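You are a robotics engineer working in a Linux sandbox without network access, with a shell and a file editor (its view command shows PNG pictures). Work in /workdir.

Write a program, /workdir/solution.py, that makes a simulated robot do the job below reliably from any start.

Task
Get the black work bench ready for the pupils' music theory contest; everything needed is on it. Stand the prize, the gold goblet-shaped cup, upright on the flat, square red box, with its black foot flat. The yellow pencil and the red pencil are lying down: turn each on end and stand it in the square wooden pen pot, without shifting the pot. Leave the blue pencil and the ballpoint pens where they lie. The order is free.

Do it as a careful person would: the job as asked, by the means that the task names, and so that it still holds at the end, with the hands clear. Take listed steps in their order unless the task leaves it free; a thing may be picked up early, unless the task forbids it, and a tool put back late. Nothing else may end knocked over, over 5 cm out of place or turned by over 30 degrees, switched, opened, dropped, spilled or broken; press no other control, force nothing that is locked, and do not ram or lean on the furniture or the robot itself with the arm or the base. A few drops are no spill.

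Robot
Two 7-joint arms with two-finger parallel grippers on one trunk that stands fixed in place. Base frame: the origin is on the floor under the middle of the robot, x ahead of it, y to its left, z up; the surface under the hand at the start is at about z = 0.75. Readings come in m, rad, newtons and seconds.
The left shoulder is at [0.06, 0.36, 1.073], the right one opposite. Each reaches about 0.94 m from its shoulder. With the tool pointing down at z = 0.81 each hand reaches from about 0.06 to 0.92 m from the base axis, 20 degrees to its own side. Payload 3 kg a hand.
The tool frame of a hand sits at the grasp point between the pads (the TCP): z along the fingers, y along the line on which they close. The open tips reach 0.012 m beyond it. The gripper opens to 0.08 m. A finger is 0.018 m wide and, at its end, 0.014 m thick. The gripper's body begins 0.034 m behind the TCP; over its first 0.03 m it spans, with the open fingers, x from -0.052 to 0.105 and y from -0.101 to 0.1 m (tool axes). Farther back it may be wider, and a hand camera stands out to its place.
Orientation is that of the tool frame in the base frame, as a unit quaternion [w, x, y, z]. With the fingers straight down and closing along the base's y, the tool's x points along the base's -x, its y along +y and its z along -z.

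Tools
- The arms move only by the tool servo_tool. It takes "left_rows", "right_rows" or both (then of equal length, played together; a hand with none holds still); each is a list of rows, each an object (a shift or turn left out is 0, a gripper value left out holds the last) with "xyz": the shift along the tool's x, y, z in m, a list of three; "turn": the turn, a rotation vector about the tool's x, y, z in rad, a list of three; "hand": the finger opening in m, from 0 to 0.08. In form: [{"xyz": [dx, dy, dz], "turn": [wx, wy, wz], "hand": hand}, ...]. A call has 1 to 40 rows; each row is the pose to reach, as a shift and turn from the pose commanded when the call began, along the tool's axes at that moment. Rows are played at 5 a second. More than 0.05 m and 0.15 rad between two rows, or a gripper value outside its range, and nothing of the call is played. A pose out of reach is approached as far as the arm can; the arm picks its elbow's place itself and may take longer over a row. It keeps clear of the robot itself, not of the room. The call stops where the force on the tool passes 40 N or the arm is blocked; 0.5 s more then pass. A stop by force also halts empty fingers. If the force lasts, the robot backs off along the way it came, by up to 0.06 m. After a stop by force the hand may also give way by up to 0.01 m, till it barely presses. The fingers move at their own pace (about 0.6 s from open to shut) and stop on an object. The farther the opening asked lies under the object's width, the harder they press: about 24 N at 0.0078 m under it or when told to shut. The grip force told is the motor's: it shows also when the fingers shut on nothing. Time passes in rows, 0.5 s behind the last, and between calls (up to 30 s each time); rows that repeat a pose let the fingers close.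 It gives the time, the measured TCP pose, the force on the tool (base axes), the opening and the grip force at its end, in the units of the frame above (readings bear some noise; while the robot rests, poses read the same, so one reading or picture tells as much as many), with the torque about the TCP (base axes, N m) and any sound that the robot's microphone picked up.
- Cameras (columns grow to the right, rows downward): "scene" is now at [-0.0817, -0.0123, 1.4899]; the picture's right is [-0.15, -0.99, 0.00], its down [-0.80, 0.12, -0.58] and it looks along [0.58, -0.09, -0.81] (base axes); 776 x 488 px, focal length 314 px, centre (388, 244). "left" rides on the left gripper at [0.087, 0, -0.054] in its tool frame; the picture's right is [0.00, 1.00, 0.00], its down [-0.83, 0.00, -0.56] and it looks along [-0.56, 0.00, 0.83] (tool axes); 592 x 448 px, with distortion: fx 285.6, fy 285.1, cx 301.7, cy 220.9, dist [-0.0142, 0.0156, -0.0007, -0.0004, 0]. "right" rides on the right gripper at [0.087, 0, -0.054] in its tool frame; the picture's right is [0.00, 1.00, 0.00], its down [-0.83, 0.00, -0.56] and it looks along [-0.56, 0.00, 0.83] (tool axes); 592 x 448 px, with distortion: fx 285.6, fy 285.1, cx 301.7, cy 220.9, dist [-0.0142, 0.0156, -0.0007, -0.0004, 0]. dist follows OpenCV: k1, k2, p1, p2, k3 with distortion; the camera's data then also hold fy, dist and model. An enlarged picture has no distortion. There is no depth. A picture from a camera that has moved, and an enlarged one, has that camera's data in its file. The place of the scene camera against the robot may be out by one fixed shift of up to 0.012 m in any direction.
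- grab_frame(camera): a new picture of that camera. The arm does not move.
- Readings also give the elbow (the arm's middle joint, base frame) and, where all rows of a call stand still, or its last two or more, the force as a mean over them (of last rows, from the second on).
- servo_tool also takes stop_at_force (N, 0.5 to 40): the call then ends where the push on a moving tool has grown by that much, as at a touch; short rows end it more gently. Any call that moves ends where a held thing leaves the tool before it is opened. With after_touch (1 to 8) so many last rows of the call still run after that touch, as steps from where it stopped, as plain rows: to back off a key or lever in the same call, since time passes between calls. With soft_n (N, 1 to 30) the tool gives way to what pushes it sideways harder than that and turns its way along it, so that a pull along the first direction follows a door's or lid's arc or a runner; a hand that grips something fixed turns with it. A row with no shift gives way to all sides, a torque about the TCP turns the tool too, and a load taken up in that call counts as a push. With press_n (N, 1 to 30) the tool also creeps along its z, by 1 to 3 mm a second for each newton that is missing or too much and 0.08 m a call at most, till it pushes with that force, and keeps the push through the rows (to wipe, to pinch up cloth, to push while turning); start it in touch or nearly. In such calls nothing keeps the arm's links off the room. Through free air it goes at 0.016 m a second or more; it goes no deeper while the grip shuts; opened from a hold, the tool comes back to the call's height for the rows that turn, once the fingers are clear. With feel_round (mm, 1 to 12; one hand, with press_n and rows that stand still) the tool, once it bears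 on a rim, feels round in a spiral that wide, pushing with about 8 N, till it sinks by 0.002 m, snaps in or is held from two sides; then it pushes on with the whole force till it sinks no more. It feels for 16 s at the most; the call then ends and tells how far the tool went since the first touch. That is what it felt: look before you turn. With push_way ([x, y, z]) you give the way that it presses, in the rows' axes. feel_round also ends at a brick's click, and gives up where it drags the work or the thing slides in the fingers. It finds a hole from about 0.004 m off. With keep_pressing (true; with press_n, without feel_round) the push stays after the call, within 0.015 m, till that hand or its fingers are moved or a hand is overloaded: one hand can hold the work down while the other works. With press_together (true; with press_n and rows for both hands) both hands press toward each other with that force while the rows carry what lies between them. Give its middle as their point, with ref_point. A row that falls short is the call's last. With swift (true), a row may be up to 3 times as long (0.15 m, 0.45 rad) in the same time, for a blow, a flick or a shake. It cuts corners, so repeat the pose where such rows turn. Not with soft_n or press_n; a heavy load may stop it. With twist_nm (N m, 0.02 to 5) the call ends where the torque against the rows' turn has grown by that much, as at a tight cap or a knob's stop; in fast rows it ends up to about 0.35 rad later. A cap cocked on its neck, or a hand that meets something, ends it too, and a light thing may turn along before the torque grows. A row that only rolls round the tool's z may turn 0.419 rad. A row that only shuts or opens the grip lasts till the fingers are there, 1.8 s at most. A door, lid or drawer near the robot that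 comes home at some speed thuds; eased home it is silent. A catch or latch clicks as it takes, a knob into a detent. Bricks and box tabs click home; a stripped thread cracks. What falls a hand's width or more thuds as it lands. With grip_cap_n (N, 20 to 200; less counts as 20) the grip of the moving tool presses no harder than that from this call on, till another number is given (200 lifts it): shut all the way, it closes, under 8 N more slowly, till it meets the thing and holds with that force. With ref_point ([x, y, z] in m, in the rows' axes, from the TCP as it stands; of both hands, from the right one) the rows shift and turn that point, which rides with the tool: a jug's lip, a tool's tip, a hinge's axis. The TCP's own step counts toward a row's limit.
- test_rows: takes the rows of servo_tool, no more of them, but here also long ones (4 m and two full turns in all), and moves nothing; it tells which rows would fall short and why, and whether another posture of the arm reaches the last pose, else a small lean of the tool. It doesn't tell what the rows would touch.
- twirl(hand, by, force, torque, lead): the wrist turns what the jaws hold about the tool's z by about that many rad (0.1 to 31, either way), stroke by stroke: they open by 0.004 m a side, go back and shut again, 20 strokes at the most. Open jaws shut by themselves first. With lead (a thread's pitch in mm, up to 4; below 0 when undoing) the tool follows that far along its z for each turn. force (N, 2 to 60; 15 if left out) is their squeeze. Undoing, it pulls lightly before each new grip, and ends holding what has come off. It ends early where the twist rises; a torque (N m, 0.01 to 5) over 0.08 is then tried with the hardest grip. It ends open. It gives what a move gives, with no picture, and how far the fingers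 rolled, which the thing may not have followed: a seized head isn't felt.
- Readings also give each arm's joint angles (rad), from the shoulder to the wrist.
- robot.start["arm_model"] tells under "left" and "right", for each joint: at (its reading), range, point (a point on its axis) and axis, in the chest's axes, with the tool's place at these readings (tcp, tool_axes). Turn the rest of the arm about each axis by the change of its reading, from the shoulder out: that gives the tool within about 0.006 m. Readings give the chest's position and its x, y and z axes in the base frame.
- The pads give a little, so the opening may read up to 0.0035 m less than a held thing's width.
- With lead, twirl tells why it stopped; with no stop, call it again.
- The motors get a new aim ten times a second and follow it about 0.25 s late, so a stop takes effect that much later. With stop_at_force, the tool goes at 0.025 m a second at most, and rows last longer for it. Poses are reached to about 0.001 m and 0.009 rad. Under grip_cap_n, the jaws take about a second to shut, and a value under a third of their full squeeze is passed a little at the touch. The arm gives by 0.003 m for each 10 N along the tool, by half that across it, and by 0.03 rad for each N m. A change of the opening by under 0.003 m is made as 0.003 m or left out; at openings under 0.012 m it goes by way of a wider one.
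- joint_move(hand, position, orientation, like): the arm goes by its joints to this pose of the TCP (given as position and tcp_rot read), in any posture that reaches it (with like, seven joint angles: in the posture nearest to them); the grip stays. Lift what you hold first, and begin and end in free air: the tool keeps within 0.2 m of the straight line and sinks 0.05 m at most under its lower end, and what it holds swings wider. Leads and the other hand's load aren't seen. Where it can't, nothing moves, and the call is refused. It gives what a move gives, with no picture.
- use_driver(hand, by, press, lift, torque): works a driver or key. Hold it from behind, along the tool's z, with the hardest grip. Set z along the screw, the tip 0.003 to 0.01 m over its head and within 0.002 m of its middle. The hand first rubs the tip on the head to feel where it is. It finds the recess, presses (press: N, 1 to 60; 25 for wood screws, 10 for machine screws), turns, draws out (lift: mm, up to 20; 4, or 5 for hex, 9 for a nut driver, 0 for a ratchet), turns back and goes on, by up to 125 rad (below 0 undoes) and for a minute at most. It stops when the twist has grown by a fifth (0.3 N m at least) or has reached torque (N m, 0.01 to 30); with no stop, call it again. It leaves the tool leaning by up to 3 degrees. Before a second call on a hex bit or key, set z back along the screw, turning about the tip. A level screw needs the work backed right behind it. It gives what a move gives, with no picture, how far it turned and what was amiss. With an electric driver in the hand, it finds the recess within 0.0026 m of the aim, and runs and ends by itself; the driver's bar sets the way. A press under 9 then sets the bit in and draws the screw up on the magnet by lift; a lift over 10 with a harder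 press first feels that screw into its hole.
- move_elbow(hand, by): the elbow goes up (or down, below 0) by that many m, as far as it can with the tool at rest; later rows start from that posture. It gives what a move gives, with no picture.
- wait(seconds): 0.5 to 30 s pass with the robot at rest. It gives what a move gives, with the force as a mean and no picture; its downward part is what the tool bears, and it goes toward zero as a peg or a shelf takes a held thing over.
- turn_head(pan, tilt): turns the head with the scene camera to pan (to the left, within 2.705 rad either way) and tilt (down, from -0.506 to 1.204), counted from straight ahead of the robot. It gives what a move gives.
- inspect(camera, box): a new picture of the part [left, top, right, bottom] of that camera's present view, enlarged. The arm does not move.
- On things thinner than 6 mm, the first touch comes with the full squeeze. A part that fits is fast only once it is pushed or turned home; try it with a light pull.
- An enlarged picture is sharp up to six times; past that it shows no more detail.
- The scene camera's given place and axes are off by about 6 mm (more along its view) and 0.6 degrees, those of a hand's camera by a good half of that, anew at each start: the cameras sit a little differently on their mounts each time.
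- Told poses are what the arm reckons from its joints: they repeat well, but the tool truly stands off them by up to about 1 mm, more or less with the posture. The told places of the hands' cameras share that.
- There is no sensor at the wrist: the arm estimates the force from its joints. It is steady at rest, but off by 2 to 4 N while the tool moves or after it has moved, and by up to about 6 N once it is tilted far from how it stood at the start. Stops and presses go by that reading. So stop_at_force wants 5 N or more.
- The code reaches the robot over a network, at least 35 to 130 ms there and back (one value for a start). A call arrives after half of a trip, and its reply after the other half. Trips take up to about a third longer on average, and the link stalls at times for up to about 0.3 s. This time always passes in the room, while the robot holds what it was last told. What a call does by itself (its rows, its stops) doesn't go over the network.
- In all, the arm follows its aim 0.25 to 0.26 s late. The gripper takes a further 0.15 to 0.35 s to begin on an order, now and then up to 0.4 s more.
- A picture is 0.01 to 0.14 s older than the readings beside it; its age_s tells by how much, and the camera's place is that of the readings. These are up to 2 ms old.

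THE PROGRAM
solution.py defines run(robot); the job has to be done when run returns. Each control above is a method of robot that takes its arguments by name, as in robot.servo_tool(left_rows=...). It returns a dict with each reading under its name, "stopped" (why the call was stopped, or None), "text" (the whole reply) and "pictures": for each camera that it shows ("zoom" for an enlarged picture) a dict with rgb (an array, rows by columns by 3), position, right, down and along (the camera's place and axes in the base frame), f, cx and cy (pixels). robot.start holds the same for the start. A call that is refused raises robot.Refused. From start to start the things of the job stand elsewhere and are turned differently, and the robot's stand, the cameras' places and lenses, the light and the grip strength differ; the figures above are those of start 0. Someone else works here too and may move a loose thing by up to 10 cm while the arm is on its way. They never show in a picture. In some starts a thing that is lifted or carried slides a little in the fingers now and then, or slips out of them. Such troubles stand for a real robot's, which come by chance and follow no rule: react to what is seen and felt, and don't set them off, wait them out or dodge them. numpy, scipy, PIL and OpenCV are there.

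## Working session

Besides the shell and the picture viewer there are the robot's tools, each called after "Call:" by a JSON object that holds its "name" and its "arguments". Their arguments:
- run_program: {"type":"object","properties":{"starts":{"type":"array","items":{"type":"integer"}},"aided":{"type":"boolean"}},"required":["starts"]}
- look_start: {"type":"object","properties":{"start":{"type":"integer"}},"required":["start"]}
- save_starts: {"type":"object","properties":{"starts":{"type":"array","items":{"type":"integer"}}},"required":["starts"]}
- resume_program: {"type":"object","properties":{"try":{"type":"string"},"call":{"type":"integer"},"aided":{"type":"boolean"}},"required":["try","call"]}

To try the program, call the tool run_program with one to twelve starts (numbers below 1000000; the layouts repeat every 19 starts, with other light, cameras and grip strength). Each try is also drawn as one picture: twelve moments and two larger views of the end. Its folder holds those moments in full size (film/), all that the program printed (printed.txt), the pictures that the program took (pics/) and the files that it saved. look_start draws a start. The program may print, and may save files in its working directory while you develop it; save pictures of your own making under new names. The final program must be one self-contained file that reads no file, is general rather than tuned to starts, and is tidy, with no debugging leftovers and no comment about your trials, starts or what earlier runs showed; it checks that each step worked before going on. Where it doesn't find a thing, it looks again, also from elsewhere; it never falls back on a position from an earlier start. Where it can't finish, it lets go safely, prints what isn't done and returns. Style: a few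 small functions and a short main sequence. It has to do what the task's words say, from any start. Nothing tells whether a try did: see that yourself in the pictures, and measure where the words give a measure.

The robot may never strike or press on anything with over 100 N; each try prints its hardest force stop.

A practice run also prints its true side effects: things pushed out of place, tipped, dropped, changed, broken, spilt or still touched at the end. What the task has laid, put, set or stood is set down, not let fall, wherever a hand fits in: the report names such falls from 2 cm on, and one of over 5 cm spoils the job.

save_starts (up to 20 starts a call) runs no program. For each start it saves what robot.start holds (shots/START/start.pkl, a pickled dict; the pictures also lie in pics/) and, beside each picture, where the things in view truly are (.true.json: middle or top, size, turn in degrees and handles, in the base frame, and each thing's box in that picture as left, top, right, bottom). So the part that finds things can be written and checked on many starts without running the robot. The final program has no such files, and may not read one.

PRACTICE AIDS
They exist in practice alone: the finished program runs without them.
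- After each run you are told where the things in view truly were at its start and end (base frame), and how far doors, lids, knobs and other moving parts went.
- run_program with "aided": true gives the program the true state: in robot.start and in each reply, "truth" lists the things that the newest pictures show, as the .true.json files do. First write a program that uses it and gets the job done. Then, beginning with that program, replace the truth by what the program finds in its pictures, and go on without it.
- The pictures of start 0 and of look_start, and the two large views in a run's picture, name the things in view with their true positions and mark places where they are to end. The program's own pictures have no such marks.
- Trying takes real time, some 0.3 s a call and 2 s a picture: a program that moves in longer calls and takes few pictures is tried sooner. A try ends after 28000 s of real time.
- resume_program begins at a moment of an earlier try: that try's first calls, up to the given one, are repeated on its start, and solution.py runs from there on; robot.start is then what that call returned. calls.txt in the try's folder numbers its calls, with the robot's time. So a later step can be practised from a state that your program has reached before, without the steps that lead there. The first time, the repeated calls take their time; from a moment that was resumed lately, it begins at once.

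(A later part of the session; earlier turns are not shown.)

```bash
cd /workdir && ls dev runs | head -100 && cat dev/build.sh && cat dev/p1_head.py
```

```text
dev:
aided1.py
bench.py
build.sh
col.py
data.py
draw.py
drop.py
drop2.py
exp1.py
exp2.py
exp3.py
exp4.py
exp5.py
exp6.py
head.py
p1_head.py
p2_pictures.py
p3_find.py
p4_robot.py
p5_task.py
pics.py
prog.py
prog_v1.py
show.sh
story.py
sub.py
t1.py
t2.py
t3.py
t4.py
t5.py
vision.py
vision_old.py
wrap.py

runs:
002_start11
003_start11
004_start10
004_start11
004_start12
004_start2
004_start4
004_start7
005_start12
005_start2
005_start7
006_start12
007_start11
007_start12
007_start2
008_start11
008_start12
008_start4
008_start7
009_start11
009_start12
009_start2
009_start4
010_start11
010_start12
010_start2
011_start10
011_start4
011_start5
011_start7
012_start11
012_start12
012_start2
013_start10
013_start12
013_start7
014_start10
014_start5
014_start7
015_start20
015_start21
015_start22
015_start23
015_start24
015_start25
016_start25
016_start35
016_start44
017_start25
017_start35
018_start25
018_start35
#!/bin/bash
cd /workdir; cat dev/p1_head.py dev/p2_pictures.py dev/p3_find.py dev/p4_robot.py dev/p5_task.py > dev/prog.py
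cat dev/prog.py "$@" > solution.py; python3 -m py_compile solution.py; wc -l dev/prog.py
"""Stand the gold cup on the red box, and the yellow and the red pencil in the pen pot.

A hand's pose is (x, y, z, yaw, tilt, roll), angles in degrees: at 0, 0, 0 the fingers point down and
close along y; a tilt above 0 swings the hand's camera down. The pot and the box are given as bodies,
(x, y, z, rotation vector); the cup and the pencils by their two ends, the upper one first.
"""
from contextlib import suppress
from itertools import combinations, product

import cv2
import numpy as np
from scipy.optimize import least_squares, minimize
from scipy.spatial.transform import Rotation as Rot

UP = np.array([0.0, 0.0, 1.0])
BENCH, ABOVE_ALL, LOW = 0.75, 1.02, 0.032
CUP_H, CUP_R, FOOT_R = 0.2, 0.036, 0.044
BOX_H, BOX_HALF = 0.035, 0.045
POT_H, POT_HALF, POT_WALL = 0.09, 0.0425, 0.005
PAINT, CONE = 0.14, 0.02  # a pencil's painted length and its bare tip
OPEN, CUP_GRIP, PENCIL_OPENING, PENCIL_RELEASE = 0.08, 0.061, 0.02, 0.036
THINGS = {"pot": "the pen pot", "box": "the red box", "cup": "the cup", "yellow": "the yellow pencil", "red": "the red pencil"}
ATTEMPTS = 10

# hue range in degrees, saturation range, and the chroma from which a pixel counts in full
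COLOURS = {"red": ((-14, 11), (0.3, 0.95), 0.2), "yellow": ((37, 72), (0.3, 0.95), 0.25),
           "gold": ((18, 54), (0.55, 1.2), 0.05), "wood": ((13, 34), (0.3, 0.8), 0.02)}

# poses of the left hand, mirrored for the right one; the last is out of the other hand's way
VIEWPOINTS = np.array([[0.52, 0.15, 1.13, 0, 5, 0], [0.68, 0.16, 1.1, -80, -30, 0],
                       [0.76, 0.14, 1.12, -165, -30, 0], [0.66, 0.36, 1.13, -90, 5, 0]])


class Retry(Exception):
    """A step did not work out."""


class Cramped(Retry):
    """A hand cannot get at a thing where it is."""


def require(condition, problem, kind=Retry):
    if not condition:
        raise kind(problem)


# ---------------------------------------------------------------- geometry

def unit(v):
    return v / (np.linalg.norm(v, axis=-1, keepdims=True) + 1e-12)


def distance(a, b):
    return np.linalg.norm(a - b, axis=-1)


def lean(ends):
    return np.degrees(np.arccos(np.clip(unit(ends[0] - ends[1])[2], -1, 1)))


def lattice(low, high, step):
    """Points that fill a cuboid."""
    ticks = [np.linspace(a, b, int((b - a) / step + 1.5)) for a, b in zip(low, high)]
    return np.stack(np.meshgrid(*ticks), -1).reshape(-1, len(low))


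def block(half, low, high, step):
    return lattice((-half, -half, low), (half, half, high), step)


def rings(*radii_and_heights):
    turns = np.linspace(0, 2 * np.pi, 32, endpoint=False)
    return np.array([(r * np.cos(a), r * np.sin(a), z) for r, z in radii_and_heights for a in turns])


def placed(points, body):
    return Rot.from_rotvec(body[3:]).apply(points) + body[:3]


def body_along(ends):
    """The body at the first end whose z axis points away from the second."""
    return np.r_[ends[0], Rot.align_vectors([ends[0] - ends[1]], [UP])[0].as_rotvec()]


def attitude(pose):
    return Rot.from_euler("ZXY", [pose[3], pose[5], 180 - pose[4]], degrees=True)


def in_base(points, pose):
    return attitude(pose).apply(points) + pose[:3]


def in_hand(points, pose):
    return attitude(pose).inv().apply(points - pose[:3])


def raised(pose, by):
    return pose + [0, 0, by, 0, 0, 0]


def hand_shape(opening):
    """Fingers, body, rear box, camera and wrist, as points in the tool's axes."""
    finger = lattice((-0.009, opening / 2, -0.034), (0.009, opening / 2 + 0.014, 0.012), 0.004)
    return np.vstack([finger, finger * [1, -1, 1], lattice((-0.022, -0.102, -0.1), (0.022, 0.102, -0.034), 0.008),
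                      lattice((-0.052, -0.02, -0.085), (-0.03, 0.02, -0.05), 0.008),
                      lattice((0.07, -0.016, -0.075), (0.105, 0.016, -0.042), 0.008), block(0.042, -0.2, -0.1, 0.014)])


def solid(name, thing):
    """Points that fill a thing."""
    if name == "box":
        return placed(block(BOX_HALF, 0, BOX_H, 0.003), thing)
    if name == "pot":
        points = block(POT_HALF, 0, POT_H, 0.0025)
        return placed(points[np.abs(points[:, :2]).max(1) > POT_HALF - POT_WALL - 0.001], thing)
    points = block(FOOT_R, -CUP_H, 0, 0.004) if name == "cup" else block(0.002, -PAINT - CONE, CONE, 0.002)
    return placed(points[np.hypot(points[:, 0], points[:, 1]) <= FOOT_R], body_along(thing))


class Relief:
    """The height of whatever stands on the bench, on a grid."""
    CELL, CORNER, SHAPE = 0.002, np.array([0.1, -0.8]), (550, 800)

    def __init__(self, points):
        self.heights = {0: np.zeros(self.SHAPE, np.float32)}
        np.maximum.at(self.heights[0], self.cells(points), points[:, 2])

    def cells(self, points):
        return tuple(np.clip(np.rint((points[:, :2] - self.CORNER) / self.CELL).astype(int), 0, np.array(self.SHAPE) - 1).T)

    def under(self, points, margin):
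        """The height of what stands below each point, with a margin all round it."""
        if margin not in self.heights:
            size = 2 * round(margin / self.CELL) + 1
            self.heights[margin] = cv2.dilate(self.heights[0], cv2.getStructuringElement(cv2.MORPH_ELLIPSE, (size, size)))
        return self.heights[margin][self.cells(points)] + margin

    def room(self, points):
        """The widest margin with which points can come straight down to where they are."""
        return next((gap for gap in (0.02, 0.012, 0.008, 0.004, 0.002) if all(points[:, 2] > self.under(points, gap))), 0)
```

```bash
cd /workdir && cat dev/p2_pictures.py dev/p3_find.py
```

```text
# ---------------------------------------------------------------- pictures and their calibration

def band(x, low, high, soft):
    return np.clip(np.minimum(x - low, high - x) / soft + 0.5, 0, 1)


def colour_maps(picture):
    """How much each pixel of the white-balanced picture looks like each thing."""
    rgb = cv2.GaussianBlur(picture.astype(np.float32) / 255, (0, 0), 0.7)
    greys = rgb[(rgb.max(2) > 0.08) & (rgb.max(2) < 0.5) & (rgb.min(2) > 0.65 * rgb.max(2))]
    if len(greys) > 500:
        rgb /= np.median(greys / greys.mean(1, keepdims=True), 0)
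    hue, sat, val = cv2.split(cv2.cvtColor(rgb, cv2.COLOR_RGB2HSV))
    maps = {name: band((hue + 180) % 360 - 180, *hues, 5) * band(sat, *sats, 0.12) * np.minimum(sat * val / chroma, 1)
            for name, (hues, sats, chroma) in COLOURS.items()}
    return dict(maps, grey=rgb.mean(2), warm=(rgb[..., 0] - rgb[..., 2]) / (rgb[..., 0] + rgb[..., 2] + 0.15),
                clutter=np.maximum(sat * val / 0.15, (val - np.median(val)) / 0.35))


class View:
    """An undistorted picture with its camera's pose."""

    def __init__(self, camera, picture, error):
        self.camera, self.maps = camera, colour_maps(picture["rgb"])
        self.f, self.centre = picture["f"], np.array([picture["cx"], picture["cy"]]) - 0.5
        self.told = np.array(picture["position"]), np.array([picture[k] for k in ("right", "down", "along")])
        self.correct(error)

    def correct(self, error):
        """Allow for a mounting error: a shift and a turn in the camera's own axes."""
        self.origin = self.told[0] + error[:3] @ self.told[1]
        self.axes = Rot.from_rotvec(error[3:]).as_matrix() @ self.told[1]

    def project(self, points):
        local = (points - self.origin) @ self.axes.T
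        return local[..., :2] / np.maximum(local[..., 2:], 1e-3) * self.f + self.centre

    def rays(self, pixels):
        return unit((pixels - self.centre) / self.f @ self.axes[:2] + self.axes[2])

    def at_height(self, pixels, z):
        rays = self.rays(pixels)
        return self.origin + rays * ((z - self.origin[2]) / rays[:, 2])[..., None]

    def read(self, name, pixels):
        """Values of a map at pixels; NaN outside the picture."""
        rows = pixels.astype(np.float32).reshape(-1, pixels.shape[-2], 2)
        return cv2.remap(self.maps[name], rows, None, cv2.INTER_LINEAR, borderValue=np.nan).reshape(pixels.shape[:-1])

    def sample(self, name, points):
        return self.read(name, self.project(points))


def bench_grid(step, height):
    x, y = np.meshgrid(np.arange(0.25, 1.05, step), np.arange(-0.62, 0.5, step))
    return np.dstack([x, y, np.full_like(x, BENCH + height)])


def cluttered(views, plane):
    """Where no view shows bare bench."""
    return np.fmin.reduce([view.sample("clutter", plane) for view in views]) > 0.5


def from_above(view, plane):
    """The fine detail of a picture laid on a plane, and where the picture covers the plane."""
    top = view.sample("grey", plane)
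    covered, top = np.uint8(np.isfinite(top)), cv2.GaussianBlur(np.nan_to_num(top), (0, 0), 1.0)
    detail = top - cv2.GaussianBlur(top, (0, 0), 8)
    detail /= np.sqrt(cv2.GaussianBlur(detail ** 2, (0, 0), 12)) + 0.02
    return np.uint8(np.clip(128 + 50 * detail, 0, 255)), cv2.erode(covered, np.ones((21, 21)))


def matches(views):
    """For each pair of views, the pixels that show the same details, and which of them are bare bench."""
    plane = bench_grid(0.001, 0.008)
    bare = cv2.dilate(np.uint8(cluttered(views, plane)), np.ones((41, 41))) == 0
    for (a, top_a, cover_a), (b, top_b, cover_b) in combinations([(v, *from_above(v, plane)) for v in views], 2):
        here = cv2.goodFeaturesToTrack(top_a, 300, 0.03, 8, mask=cover_a & cover_b, blockSize=7)
        if here is None:
            continue
        there, _, error = cv2.calcOpticalFlowPyrLK(top_a, top_b, here, None, winSize=(17, 17), maxLevel=2)
        back = cv2.calcOpticalFlowPyrLK(top_b, top_a, there, None, winSize=(17, 17), maxLevel=2)[0]
        good = (distance(back, here)[:, 0] < 0.3) & (error[:, 0] < 16)
        points = [plane[0, 0] + 0.001 * cells[good, 0] @ np.eye(2, 3) for cells in (here, there)]
        yield a, a.project(points[0]), b, b.project(points[1]), bare.T[tuple(here[good, 0].astype(int).T)]


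def match_errors(a, pixels_a, b, pixels_b, bare):
    """How far the rays of matched pixels miss each other; for bare bench also on the bench's plane."""
    gaps = unit(np.cross(a.rays(pixels_a), b.rays(pixels_b))) @ (b.origin - a.origin)
    return np.r_[gaps, (a.at_height(pixels_a, BENCH) - b.at_height(pixels_b, BENCH))[bare, :2].ravel()]


def calibrate(views):
    """The mounting error of each camera: the one that makes the rays of matched details meet."""
    pairs, cameras = list(matches(views)), sorted({view.camera for view in views})
    usual = np.array([0.004, 0.004, 0.008, 0.008, 0.008, 0.008])

    def misfit(x, scale):
        for view in views:
            view.correct(x.reshape(-1, 6)[cameras.index(view.camera)] * usual)
        errors = np.concatenate([match_errors(*pair) for pair in pairs]) / scale
        return np.r_[np.sign(errors) * np.sqrt(np.log1p(errors ** 2)), x]

    x = np.zeros(6 * len(cameras))
    for scale in (0.003, 0.0006):
        x = least_squares(misfit, x, args=[scale], ftol=1e-5).x
    return dict(zip(cameras, x.reshape(-1, 6) * usual))


# ---------------------------------------------------------------- finding things

# a body's colour and its convex parts, each with the weight of its outline
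LOOKS = {"pot": ("wood", [(block(POT_HALF, 0, POT_H, 0.07), 1)]), "box": ("red", [(block(BOX_HALF, 0, BOX_H, 0.07), 1)]),
         "cup": ("gold", [(rings((CUP_R, 0), (0.0305, -0.078), (0.006, -0.1)), 0.7),
                          (rings((0.0055, -0.1), (0.0055, -0.155)), 0.15), (rings((0.0055, -0.155), (0.02, -0.165)), 0.15)])}
SLIDING, TURNING, FREE = np.array([[1, 1, 0, 0, 0, 0], [1, 1, 0, 0, 0, 20], [1, 1, 1, 15, 15, 0]])


def climb(score, x, steps):
    """The parameters near x with the best score; those whose step is 0 stay as they are."""
    moves = np.diag(steps)[np.nonzero(steps)]
    options = {"initial_simplex": np.eye(len(moves) + 1, len(moves), -1), "xatol": 0.05, "fatol": 2e-3}
    return x + minimize(lambda k: -score(x + k @ moves), 0 * moves[:, 0], method="Nelder-Mead", options=options).x @ moves


def contrast(corners, view, colour, reach):
    """How much more of a colour lies within reach inside a convex outline than outside it."""
    hull = cv2.convexHull(view.project(corners).astype(np.float32))[:, 0].astype(float)
    hull = np.vstack([hull, hull[:1]])
    length = np.r_[0, np.cumsum(distance(hull[1:], hull[:-1]))]
    edge = np.column_stack([np.interp(np.linspace(0, length[-1], 121), length, hull[:, k]) for k in (0, 1)])
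    along = np.diff(edge, axis=0)
    out = unit(along[:, ::-1] * [1, -1]) * max(1.5, reach * view.f / distance(corners[0], view.origin))
    values = view.read(colour, edge[:-1] + along / 2 + np.linspace(-1, 1, 6)[:, None, None] * out)
    return np.nansum(values[:3].mean(0) - values[3:].mean(0)) / 120


def outline_fits(parts, body, views, colour, reach):
    parts = [(placed(corners, body), weight) for corners, weight in parts]
    return np.array([sum(weight * contrast(corners, view, colour, reach) for corners, weight in parts) for view in views])


def refine(parts, body, freedom, views, colour, reach):
    """Fit a body's outline to the views, the near ones above all."""
    weights = np.array([0.4 / distance(view.origin, body[:3]) for view in views])
    return climb(lambda b: weights @ outline_fits(parts, b, views, colour, reach), body, freedom * reach)


def polish(name, body, freedom, views):
    """The exact pose of a body that is roughly known, and how well each view shows it."""
    colour, parts = LOOKS[name]
    for channel, reach in ((colour, 0.008), ("warm", 0.004), ("warm", 0.002)):
        body = refine(parts, body, freedom, views, channel, reach)
    return body, outline_fits(parts, body, views, colour, 0.008)


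def search(name, views, postures, freedom, near=None):
    """Like polish, from a search in each (height, rotation) over the whole bench or near a place."""
    colour, (main, *_), guesses = *LOOKS[name], []
    inside = np.random.default_rng(0).dirichlet(np.full(len(main[0]), 2 / len(main[0])), 30) @ main[0]
    for height, rotation in postures:
        spots = bench_grid(0.012, height).reshape(-1, 3)
        spots = spots if near is None else spots[distance(spots[:, :2], near[:2]) < 0.13]
        points = spots[:, None] + Rot.from_rotvec(rotation).apply(inside)
        cover = np.nansum([view.sample(colour, points) for view in views], (0, 2))
        for _ in range(3):
            spot = spots[cover.argmax()]
            cover[distance(spots, spot) < 0.06] = -1
            guesses.append(np.r_[spot, rotation])
        guesses += [] if near is None else [np.r_[near[:2], spot[2], rotation]]

    def fit(body):
        return outline_fits([main], body, views, colour, 0.02).sum()

    guesses = sorted(guesses, key=fit)[-5 if near is None else -2:]
    return polish(name, max((refine([main], body, freedom, views, colour, 0.015) for body in guesses), key=fit), freedom, views)


def shown(fits, views=2):
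    """Whether one view shows a thing clearly, and so many at least in part."""
    return max(fits) > 0.35 and sorted(fits)[-views] > 0.15


def find_square(name, views, last):
    """The pot or the box, near where it was last seen or else anywhere."""
    if last is not None:
        body, fits = search(name, views, [(0, last[3:]), (0, last[3:] + 0.8 * UP)], TURNING, near=last)
        if shown(fits, views=1):
            return body
    body, fits = search(name, views, [(0, 0 * UP), (0, 0.8 * UP)], TURNING)
    return body if shown(fits) else None


def find_cup(views, last, held):
    """The middles of the cup's rim and of its sole, whether it stands, lies or is held."""
    def ends(body):
        return placed(np.outer([0, -CUP_H], UP), body)

    if held:
        body, fits = polish("cup", body_along(last), FREE, views)
        return ends(body) if shown(1.5 * fits) else None
    upright = [(CUP_H + level, 0 * UP) for level in (0, BOX_H)]
    if last is not None:
        body, fits = search("cup", views, upright, SLIDING, near=last[0])
        if fits.mean() > 0.24:
            return ends(body)
    fallen = [(height, angle * np.array([np.cos(way), np.sin(way), 0]))
              for height, angle in ((0.036, 1.55), (0.15, 0.85)) for way in np.arange(8) * np.pi / 4]
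    (body, fits), (other, other_fits) = search("cup", views, upright, SLIDING), search("cup", views, fallen + upright, FREE)
    if fits.sum() < 0.8 * other_fits.sum():
        body, fits = other, other_fits
    return ends(body) if shown(1.2 * fits) else None


def stripe(ends, view, colour):
    """How much of each segment (..., 2, 3) is a stripe of a colour, with a bonus where that ends with it."""
    axis, ticks = np.diff(ends, axis=-2), np.r_[-0.04, -0.02, -0.007, 0.007, 0.02, 0.04]
    points = ends[..., :1, :] + np.r_[np.linspace(0.02, 0.98, 30), ticks, 1 - ticks][:, None] * axis
    side = unit(np.cross(axis, points - view.origin))
    left, *on, right = (view.sample(colour, points + d * side) for d in (-0.008, -0.003, 0, 0.003, 0.008))
    values = np.mean(on, 0) - np.maximum(left, right)
    steps = values[..., 30:].reshape(*values.shape[:-1], 2, 6) @ np.sign(ticks) / 3
    return np.nansum(values[..., :30], -1) / 30 + 0.12 * np.nansum(steps, -1)


def slender_patches(view, colour):
    """The pixels at both ends of the longest slender patches of a colour."""
    patches = []
    for outline in cv2.findContours(np.uint8(view.maps[colour] > 0.4), cv2.RETR_EXTERNAL, cv2.CHAIN_APPROX_NONE)[0]:
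        middle = outline[:, 0].mean(0)
        axes = np.linalg.svd(outline[:, 0] - middle, full_matrices=False)[2]
        spread = (outline[:, 0] - middle) @ axes.T
        if np.ptp(spread[:, 0]) > max(12, 2.5 * np.ptp(spread[:, -1])):
            patches.append(middle + np.outer([spread[:, 0].min(), spread[:, 0].max()], axes[0]))
    return sorted(patches, key=lambda ends: -distance(*ends))[:5]


def find_pencil(colour, views, last, held):
    """Both ends of a pencil's paint, whether it lies, stands or is held."""
    def fit(ends):
        low = ends[..., 2].min(-1) - BENCH
        unsupported = 0 if held else np.clip(low - 0.03, 0, 0.06)
        return sum(stripe(ends, view, colour) for view in views) - 50 * np.maximum(0, -low) - 2 * len(views) * unsupported

    def whole(ends):
        return ends.mean(0) + np.outer([-PAINT / 2, PAINT / 2], unit(ends[1] - ends[0]))

    def slid(ends):
        options = ends + np.linspace(-0.6, 0.6, 57)[:, None, None] * (ends[1] - ends[0])
        return options[fit(options).argmax()]

    def settled(ends):
        return whole(climb(lambda x: fit(whole(x.reshape(2, 3))), ends.ravel(), [0.003] * 6).reshape(2, 3))

    heights, guesses = lattice([BENCH] * 2, [ABOVE_ALL] * 2, 0.006), [] if last is None else [slid(settled(last))]
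    for view, patch in ((view, patch) for view in views for patch in slender_patches(view, colour)):
        pieces = view.at_height(patch, heights)
        pieces = pieces[distance(pieces[:, 0], pieces[:, 1]) < PAINT + CONE]
        guesses += [slid(whole(pieces[fit(pieces).argmax()]))] if len(pieces) else []
    if guesses:
        ends = settled(slid(settled(max(guesses, key=fit))))
        if shown([1.5 * stripe(ends, view, colour) for view in views]):
            return np.maximum(ends[np.argsort(-ends[:, 2])], [-np.inf, -np.inf, BENCH + 0.0035])
    return None


def find(name, views, last=None, held=False):
    """A thing's place in these views, or None."""
    if name == "cup":
        return find_cup(views, last, held)
    return find_square(name, views, last) if name in LOOKS else find_pencil(name, views, last, held)
```

```bash
cd /workdir && cat dev/p4_robot.py
```

```text
# ---------------------------------------------------------------- the robot

class Arm:
    """One arm. Its moves raise Retry where they end otherwise than asked."""

    def __init__(self, robot, side):
        self.robot, self.side, self.reading = robot, side, robot.start
        self.sign, self.posture = 1 if side == "left" else -1, self.read("joint angles").tolist()
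        self.load = self.load_ends = self.picked_at = None

    def read(self, name):
        return np.array(self.reading[f"{self.side}_{name}"])

    def pose_of(self, position, rotation):
        """A pose, with its yaw within the range of this wrist."""
        yaw, roll, pitch = rotation.as_euler("ZXY", degrees=True)
        return np.r_[position, (yaw + 180 + 50 * self.sign) % 360 - 180 - 50 * self.sign, -pitch % 360 - 180, roll]

    @property
    def pose(self):
        return self.pose_of(self.read("position"), Rot.from_quat(np.roll(self.read("tcp_rot"), -1)))

    def viewpoint(self, number):
        return VIEWPOINTS[number] * [1, self.sign, 1, self.sign, 1, 1]

    def rows(self, poses):
        here, back = self.pose[:3], attitude(self.pose).inv()
        return {f"{self.side}_rows": [{"xyz": back.apply(pose[:3] - here).tolist(),
                                       "turn": (back * attitude(pose)).as_rotvec().tolist()} for pose in poses]}

    def reaches(self, *poses):
        legs = [np.linspace(a, b, 5)[1:] for a, b in zip((self.pose, *poses), poses)]
        try:
            return "fall short" not in self.robot.test_rows(**self.rows(np.vstack(legs)))["text"]
        except self.robot.Refused:
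            return False

    def play(self, poses, **options):
        """Play poses as rows, and tell why they were stopped, if they were."""
        for first in range(0, len(poses), 40):
            try:
                self.reading = self.robot.servo_tool(**self.rows(poses[first:first + 40]), **options)
            except self.robot.Refused as refusal:
                raise Retry(refusal)
            if self.reading["stopped"]:
                return self.reading["stopped"]
        require(distance(self.pose[:3], poses[-1, :3]) < 0.006, f"the {self.side} hand fell short")
        return None

    def move(self, *poses, pace=1.0):
        """Move through poses, starting and ending gently."""
        path = np.vstack([self.pose, *poses])
        legs = np.maximum(distance(path[1:, :3], path[:-1, :3]) / 0.03, distance(path[1:, 3:], path[:-1, 3:]) / 7)
        if legs.sum() > 0.04:
            marks, count = np.r_[0, np.cumsum(legs)], int(legs.sum() / pace) + 3
            steps = np.cumsum([min(k + 1, count - k, 3) for k in range(count)])
            stopped = self.play(np.column_stack([np.interp(steps / steps[-1] * marks[-1], marks, part) for part in path.T]))
            require(not stopped, stopped)

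    def creep(self, goal, step):
        """Go slowly to a pose, and tell whether something was in the way: a touch counts once it is felt again."""
        for _ in range(6):
            start = self.pose
            stopped = self.play(np.linspace(start, goal, int(distance(start[:3], goal[:3]) / step) + 3)[1:], stop_at_force=7)
            require(not stopped or "force on the tool" in stopped, stopped)
            if not stopped or distance(self.pose[:3], start[:3]) < 0.002:
                break
        return bool(stopped)

    def descend(self, goal):
        self.creep(goal, 0.005)
        require(distance(self.pose[:3], goal[:3]) < 0.004, f"something is in the way of the {self.side} hand", Cramped)

    def touch_down(self, depth):
        return self.creep(raised(self.pose, -depth), 0.002)

    def shape(self):
        """The hand with what it holds, as points in the tool's axes."""
        return np.vstack([hand_shape(self.read("grip_width"))] + ([solid(self.load, self.load_ends)] if self.load else []))

    def route(self, goal, floor):
        """The straight way to a pose, raised wherever a part would be below floor(points)."""
        shape, start = self.shape(), self.pose
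        path = np.linspace(start, goal, int(max(distance(start[:3], goal[:3]) / 0.01, distance(start[3:], goal[3:]) / 4)) + 2)
        for pose in path:
            points = in_base(shape, pose)
            pose[2] += max(0, (floor(points) - points[:, 2]).max())
        ticks = np.arange(len(path))
        path[:, 2] = (path[:, 2] - 0.01 * np.maximum(0, np.abs(ticks - ticks[:, None]) - 1)).max(1)
        return [*path, goal]

    def travel(self, goal):
        """Up, across above everything, and down."""
        self.move(*self.route(goal, lambda points: ABOVE_ALL))

    def carry(self, goal, relief, margin=0.012):
        """Take the load to a pose, just clear of all that stands on the way."""
        path = self.route(goal, lambda points: np.maximum(relief.under(points, margin), BENCH + margin))
        self.move(*path, pace=0.6 if self.load == "cup" else 1.0)

    def fingers(self, opening):
        self.reading = self.robot.servo_tool(**{f"{self.side}_rows": [{"hand": opening}] * 2})
        self.load = None

    def grasp(self, name, ends):
        opening, self.widths = (CUP_GRIP, (CUP_GRIP + 0.003, 0.076)) if name == "cup" else (0.0, (0.003, 0.011))
        self.fingers(opening)
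        self.load, self.load_ends, self.picked_at = name, in_hand(ends, self.pose), self.pose
        require(self.holding, f"the {self.side} hand got no good hold", Cramped)

    @property
    def holding(self):
        return self.load and self.widths[0] < self.read("grip_width") < self.widths[1]

    def release(self):
        self.fingers(OPEN if self.load == "cup" else PENCIL_RELEASE)

    def put_back(self, relief):
        """Set down whatever is still held where it came from."""
        if self.holding:
            with suppress(Retry):
                self.carry(raised(self.picked_at, 0.04), relief, margin=0.04)
            with suppress(Retry):
                self.creep(np.r_[self.pose[:2], self.picked_at[2] - 0.002, self.pose[3:]], 0.004)
        if self.load:
            self.release()

    def park(self):
        """Rise, and go out of the way in the arm's first posture."""
        goal = self.viewpoint(-1)
        with suppress(Retry):
            self.travel(np.r_[self.pose[:2], max(self.pose[2], 1.12), self.pose[3:]])
        with suppress(self.robot.Refused):
            self.reading = self.robot.joint_move(hand=self.side, position=goal[:3].tolist(), like=self.posture,
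                                                 orientation=np.roll(attitude(goal).as_quat(), 1).tolist())
        with suppress(Retry):
            self.travel(goal)


class Rig:
    """Both arms, the three cameras, and where the things were last seen."""

    def __init__(self, robot):
        self.robot, self.left, self.right = robot, Arm(robot, "left"), Arm(robot, "right")
        self.errors = dict.fromkeys(("scene", "left", "right"), np.zeros(6))
        self.places, self.clutter, self.failed_grasps, self.attempts = {}, None, [], dict.fromkeys(THINGS, 0)
        robot.turn_head(pan=0.0, tilt=0.8)

    def view(self, camera):
        first = self.robot.start["pictures"][camera]
        box = [0, 0, *first["rgb"].shape[1::-1]]
        if camera == "scene":
            box = [int(first["cx" if k % 2 == 0 else "cy"] + first["f"] * t) for k, t in enumerate((-0.6, -0.42, 0.6, 0.33))]
        return View(camera, self.robot.inspect(camera=camera, box=box)["pictures"]["zoom"], self.errors[camera])

    def place(self, name):
        require(name in self.places, f"{THINGS[name]} is not in view")
        return self.places[name]

    def look(self, *names, held=None):
        """Find these things anew, without moving."""
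        views = [self.view(camera) for camera in self.errors]
        for name in names:
            found = find(name, views, self.places.get(name), name == held)
            require(found is not None, f"{THINGS[name]} is not in view")
            self.places[name] = found

    def look_at_load(self, arm, target):
        """See how the load sits in the hand, and where its target is."""
        self.places[arm.load] = expected = in_base(arm.load_ends, arm.pose)
        self.look(arm.load, target, held=arm.load)
        ends = nearest_first(self.places[arm.load], expected[0])
        require(distance(ends[0], arm.pose[:3]) < 0.06, f"{THINGS[arm.load]} is not in the hand")
        arm.load_ends = in_hand(ends, arm.pose)

    def take_stock(self, views):
        """Find all things, and note where anything else lies about: that counts as 3 cm high."""
        found = {name: find(name, views, self.places.get(name)) for name in THINGS}
        self.places = {name: place for name, place in found.items() if place is not None}
        plane = bench_grid(Relief.CELL, 0.004)
        clutter, self.clutter = plane[cluttered(views, plane)], np.empty((0, 3))
        self.clutter = clutter[self.relief().under(clutter, 0.006) < BENCH] + 0.026 * UP

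    def relief(self, but=None, over=-1.0):
        points = np.vstack([self.clutter] + [solid(name, place) for name, place in self.places.items() if name != but])
        return Relief(points[points[:, 2] > BENCH + over])

    def overview(self):
        self.left.park()
        self.right.park()
        self.take_stock([self.view(camera) for camera in self.errors])

    def survey(self):
        """Look from many sides, and calibrate the cameras on these pictures."""
        views = []
        self.left.park()
        self.right.park()
        for arm in (self.left, self.right):
            for number in range(len(VIEWPOINTS)):
                with suppress(Retry):
                    arm.travel(arm.viewpoint(number))
                views.append(self.view(arm.side))
        views.append(self.view("scene"))
        self.errors.update(calibrate(views))
        self.take_stock(views)

    def line_up(self, arm, target, plan, height):
        """Bring the load to a height above the pose that plan() gives, till a new look at it and its target agrees."""
        goal = plan()
        for _ in range(5):
            arm.carry(raised(goal, height), self.relief(but=arm.load))
            self.look_at_load(arm, target)
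            goal, before = plan(), goal
            if distance(goal[:3], before[:3]) < 0.01 and distance(goal[3:], before[3:]) < 6:
                arm.move(raised(goal, height))
                return goal
        raise Retry("the looks do not agree")
```

```bash
cd /workdir && cat dev/p5_task.py
```

```text
# ---------------------------------------------------------------- grasping and placing

def nearest_first(ends, point):
    return ends[np.argsort(distance(ends, point))]


def grasp_along(arm, relief, ends, inset, slant, side):
    """The pose that takes a long thing near its first end, the hand slanting out over that end and kept above the relief.

    With side 1 the hand's camera is beyond that end, with -1 over the thing."""
    way = unit(ends[1] - ends[0])
    rotation = attitude([0, 0, 0, np.degrees(np.arctan2(side * way[1], side * way[0])), side * slant, 0])
    pose = arm.pose_of(ends[0] + inset * way, rotation)
    hand = in_base(np.vstack([hand_shape(0), hand_shape(PENCIL_OPENING)]), pose)
    bed = pose[2] - 0.0035 if lean(ends) > 70 and pose[2] > BENCH + 0.009 else BENCH
    return raised(pose, max(0, (np.maximum(relief.under(hand, 0.002) + 1e-4, bed) - hand[:, 2]).max()))


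def bringing(arm, pose, ends, place, way, swing=0):
    """From a hand's pose and its load's ends in it, the pose that puts the second end at a place and the first a given way."""
    ends, turn = in_base(ends, pose), Rot.from_rotvec(UP * swing, degrees=True)
    turn = Rot.align_vectors([way], [turn.apply(unit(ends[0] - ends[1]))])[0] * turn
    return arm.pose_of(place + turn.apply(pose[:3] - ends[1]), turn * attitude(pose))


# ---------------------------------------------------------------- the cup

def cup_stands(rig, name):
    cup = rig.place(name)
    return lean(cup) < 5 and distance(cup[1], rig.place("box")[:3] + BOX_H * UP) < 0.015


def take_cup(rig, arm):
    def grasp():
        require(lean(rig.place("cup")) < 10, "the cup is not upright")
        return np.r_[rig.place("cup")[0] - 0.024 * UP, 0, 0, 0]

    first = grasp()
    arm.fingers(OPEN)
    arm.travel(raised(first, 0.075))
    rig.look("cup")
    arm.move(raised(grasp(), 0.075), raised(grasp(), 0.045))
    arm.descend(grasp())
    rig.look("cup", "box", "pot")
    require(distance(grasp()[:3], arm.pose[:3]) < 0.008, "the cup has been moved")
    arm.grasp("cup", rig.place("cup"))


def place_cup(rig, name):
    def on_box():
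        return bringing(arm, arm.pose, arm.load_ends, rig.place("box")[:3] + BOX_H * UP, UP)

    arm = rig.right
    take_cup(rig, arm)
    way = on_box()[:2] - arm.pose[:2]
    beside_box = np.r_[arm.pose[:2] + way * max(0, 1 - 0.125 / np.hypot(*way)), on_box()[2] + 0.017, arm.pose[3:]]
    arm.carry(raised(beside_box, -BOX_H), rig.relief(but=name))
    arm.move(beside_box, pace=0.5)
    rig.look_at_load(arm, "box")
    goal = rig.line_up(arm, "box", on_box, 0.017)
    require(arm.touch_down(0.027) and abs(arm.pose[2] - goal[2]) < 0.009, "the cup did not come down on the box")
    arm.release()
    arm.move(raised(arm.pose, 0.05), pace=0.4)


# ---------------------------------------------------------------- the pencils

def pencil_stands(rig, name):
    (top, foot), pot = rig.place(name), rig.place("pot")
    if lean(rig.place(name)) > (32 if rig.attempts[name] < 4 else 55) or foot[2] > BENCH + 0.05:
        return False
    at_rim = foot + (top - foot) * (BENCH + 0.8 * POT_H - foot[2]) / (top[2] - foot[2])
    return np.abs(Rot.from_rotvec(-pot[3:]).apply(at_rim - pot[:3])[:2]).max() < POT_HALF - 0.002


def corners_of_pot(arm, pose, ends, pot, relief):
    """Poses that stand a held pencil in a free corner of the pot, leaning into it a little; the best first."""
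    options, hand, pencil = [], hand_shape(PENCIL_RELEASE), solid("pencil", ends)
    for corner, yaw in product(range(4), range(-210, 111, 15)):
        out = Rot.from_rotvec(pot[3:] + corner * np.pi / 2 * UP).apply([1, 1, 0])
        goal = bringing(arm, pose, ends, pot[:3] + 0.024 * out + POT_WALL * UP, UP + 0.055 * out, yaw - pose[3])
        fingers = attitude(goal).apply(UP)
        awkward = np.hypot(*fingers[:2]) * abs(np.degrees(np.arctan2(fingers[1], fingers[0])) + 75)
        shaft = in_base(pencil, goal)
        if awkward < 50 and fingers[2] < -0.05 and relief.room(shaft[shaft[:, 2] > BENCH + POT_H / 2]):
            room, there = relief.room(in_base(hand, goal)), distance(goal[:2], pose[:2]) < 0.015 and abs(yaw - pose[3]) < 7
            options += [(awkward / 8 + abs(yaw - pose[3]) / 60 - out[0] - 600 * room - 6 * there, goal)] * (room >= 0.004)
    return [goal for _, goal in sorted(options, key=lambda option: option[0])]


def pencil_grasps(rig, arm, name):
    """The grasps that have room and let the hand stand the pencil up, as (ends, inset, slant, side); the best first."""
    pencil, relief, tall, options = rig.place(name), rig.relief(but=name), rig.relief(but=name, over=LOW), []
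    for ends, *style in product((pencil, pencil[::-1]), (0.012, 0.004, 0.026), (15, 24, 8, -10, -35, 35, 45), (1, -1)):
        pose, (inset, slant, side) = grasp_along(arm, tall, ends, *style), style
        angle, hand = lean(ends) - slant, in_base(hand_shape(PENCIL_OPENING), pose)
        in_pads = np.abs(in_hand(ends[0] + inset * unit(ends[1] - ends[0]), pose) - 0.002 * UP).max() < 0.009
        if in_pads and angle < 85 and lean(ends) < 100 and (inset + CONE) * np.cos(np.radians(angle)) < 0.028:
            failures = sum(distance(pose[:3], other[:3]) < 0.01 and abs(pose[3] - other[3]) < 20 for other in rig.failed_grasps)
            cost = (abs(angle - 75) / 5 + 150 * abs(inset - 0.012) + 30 * pose[0] + abs(pose[3]) / 50 + 8 * failures
                    - 3000 * min(relief.room(hand), 0.004) - 500 * min(tall.room(hand), 0.012))
            options.append((cost, (ends, *style)))
    return [grasp for _, grasp in sorted(options, key=lambda option: option[0])]


def choose_grasp(rig, arm, name):
    """The best grasp from which the arm also reaches the pot."""
    relief, tall = rig.relief(but=name), rig.relief(but=name, over=LOW)
    for ends, *style in pencil_grasps(rig, arm, name):
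        pose = grasp_along(arm, tall, ends, *style)
        way = [raised(pose, 0.25), pose]
        if arm.reaches(*way):
            for goal in corners_of_pot(arm, pose, in_hand(ends, pose), rig.place("pot"), relief)[:3]:
                if arm.reaches(*way, raised(pose, 0.05), raised(goal, 0.12), goal):
                    return ends, style
    raise Cramped(f"no grasp on {THINGS[name]} has room and is in reach")


def take_pencil(rig, arm, name):
    ends, style = choose_grasp(rig, arm, name)
    grasp = grasp_along(arm, rig.relief(but=name, over=LOW), ends, *style)
    rig.failed_grasps.append(grasp)
    arm.fingers(PENCIL_OPENING)
    arm.travel(raised(grasp, 0.14))
    for height in (0.04, 0):
        rig.look(name, "pot")
        ends = nearest_first(rig.place(name), ends[0])
        grasp, before = grasp_along(arm, rig.relief(but=name, over=LOW), ends, *style), grasp
        require(distance(grasp[:3], before[:3]) < 0.015, f"{THINGS[name]} has been moved")
        arm.move(np.r_[grasp[:2], arm.pose[2], grasp[3:]])
        arm.descend(raised(grasp, height))
    arm.grasp(name, ends)
    rig.failed_grasps.pop()


def drag_pencil(rig, arm, name):
    """Draw a lying pencil into the open, with the edge of the shut fingertips pressed on it."""
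    pencil, relief, tall, options = rig.place(name), rig.relief(but=name), rig.relief(but=name, over=LOW), []
    along, hand, shaft = unit(pencil[1] - pencil[0]), hand_shape(0), solid(name, pencil)
    for inset, side, lengthwise, yaw in product((0.008, 0.07, 0.132), (1, -1), (-1, 0, 1), range(-180, 91, 30)):
        free, pose = side * unit(np.cross(along, UP)), np.r_[pencil[0] + inset * along + 0.0155 * UP, yaw, 0, 0]
        pose[:3] += free * (np.abs(attitude(pose).inv().apply(free)) @ [0.009, 0.014, 0] - 0.003)
        shifts = np.outer(np.linspace(0, 0.05, 6), np.r_[unit(free + lengthwise * along)[:2], 0, 0, 0, 0])
        if all(tall.room(in_base(hand, pose + shift)) for shift in shifts[::5]):
            swept = np.vstack([shaft + shift[:3] for shift in shifts[1:]])
            crowding = sum(np.mean(relief.under(swept, margin) > BENCH) / margin for margin in (0.004, 0.02, 0.04))
            options.append((crowding + 20 * (pose + shifts[-1])[0] + abs(yaw + 45) / 90 + 30 * abs(inset - 0.07), pose + shifts))
    for _, stroke in sorted(options, key=lambda option: option[0])[:40]:
        if arm.reaches(raised(stroke[0], 0.25), stroke[0], stroke[-1]):
            arm.travel(raised(stroke[0], 0.14))
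            arm.fingers(0.0)
            if arm.creep(raised(stroke[0], -0.004), 0.005) and arm.pose[2] < stroke[0, 2] + 0.004:
                arm.play(stroke - stroke[0] + arm.pose, press_n=6)
            return


def stand_pencil(rig, name):
    def in_pot():
        for goal in corners_of_pot(arm, arm.pose, arm.load_ends, rig.place("pot"), rig.relief(but=name)):
            if arm.reaches(raised(arm.pose, 0.05), raised(goal, 0.12), goal):
                return goal
        raise Retry(f"the hand has no room to stand {THINGS[name]} in the pot")

    arm, (x, y) = rig.left, rig.place("pot")[:2]
    rig.right.travel(np.array([x + 0.08, min(y, *rig.place(name)[:, 1]) - 0.24, 1.14, 90, 0, 0]))
    try:
        take_pencil(rig, arm, name)
    except Cramped:
        if rig.place(name)[0, 2] < BENCH + 0.015:
            arm.fingers(PENCIL_OPENING)
            arm.move(raised(arm.pose, 0.06))
            rig.look(name, "pot")
            drag_pencil(rig, arm, name)
        raise
    goal = rig.line_up(arm, "pot", in_pot, POT_H + CONE + 0.008)
    arm.descend(raised(goal, CONE + 0.008))
    require(arm.touch_down(CONE + 0.02) and arm.holding, f"{THINGS[name]} did not reach the pot's floor")
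    arm.release()
    arm.move(arm.pose + np.r_[attitude(arm.pose).apply(-0.06 * UP), 0, 0, 0], pace=0.5)


# ---------------------------------------------------------------- the job

JOBS = {"cup": (place_cup, cup_stands), "yellow": (stand_pencil, pencil_stands), "red": (stand_pencil, pencil_stands)}


def is_done(rig, name):
    try:
        return JOBS[name][1](rig, name)
    except Retry:
        return False


def attempt(rig, name):
    """Do one job and check it; after any trouble, empty the hands and look at everything anew."""
    done = [other for other in JOBS if is_done(rig, other)] + [name]
    rig.attempts[name] += 1
    try:
        JOBS[name][0](rig, name)
        rig.overview()
        for other in done:
            require(is_done(rig, other), f"{THINGS[other]} is not seen in its place")
    except Retry as problem:
        print(f"While placing {THINGS[name]}: {problem}")
        for arm in (rig.left, rig.right):
            arm.put_back(rig.relief(but=arm.load))
        rig.survey()


def run(robot):
    rig = Rig(robot)
    rig.survey()
    while todo := [name for name in JOBS if rig.attempts[name] < ATTEMPTS and not is_done(rig, name)]:
        name = min(todo, key=rig.attempts.get)
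        attempt(rig, name)
    undone = [THINGS[name] for name in JOBS if not is_done(rig, name)]
    print("Not in place: " + ", ".join(undone) if undone else "All in place.")
```

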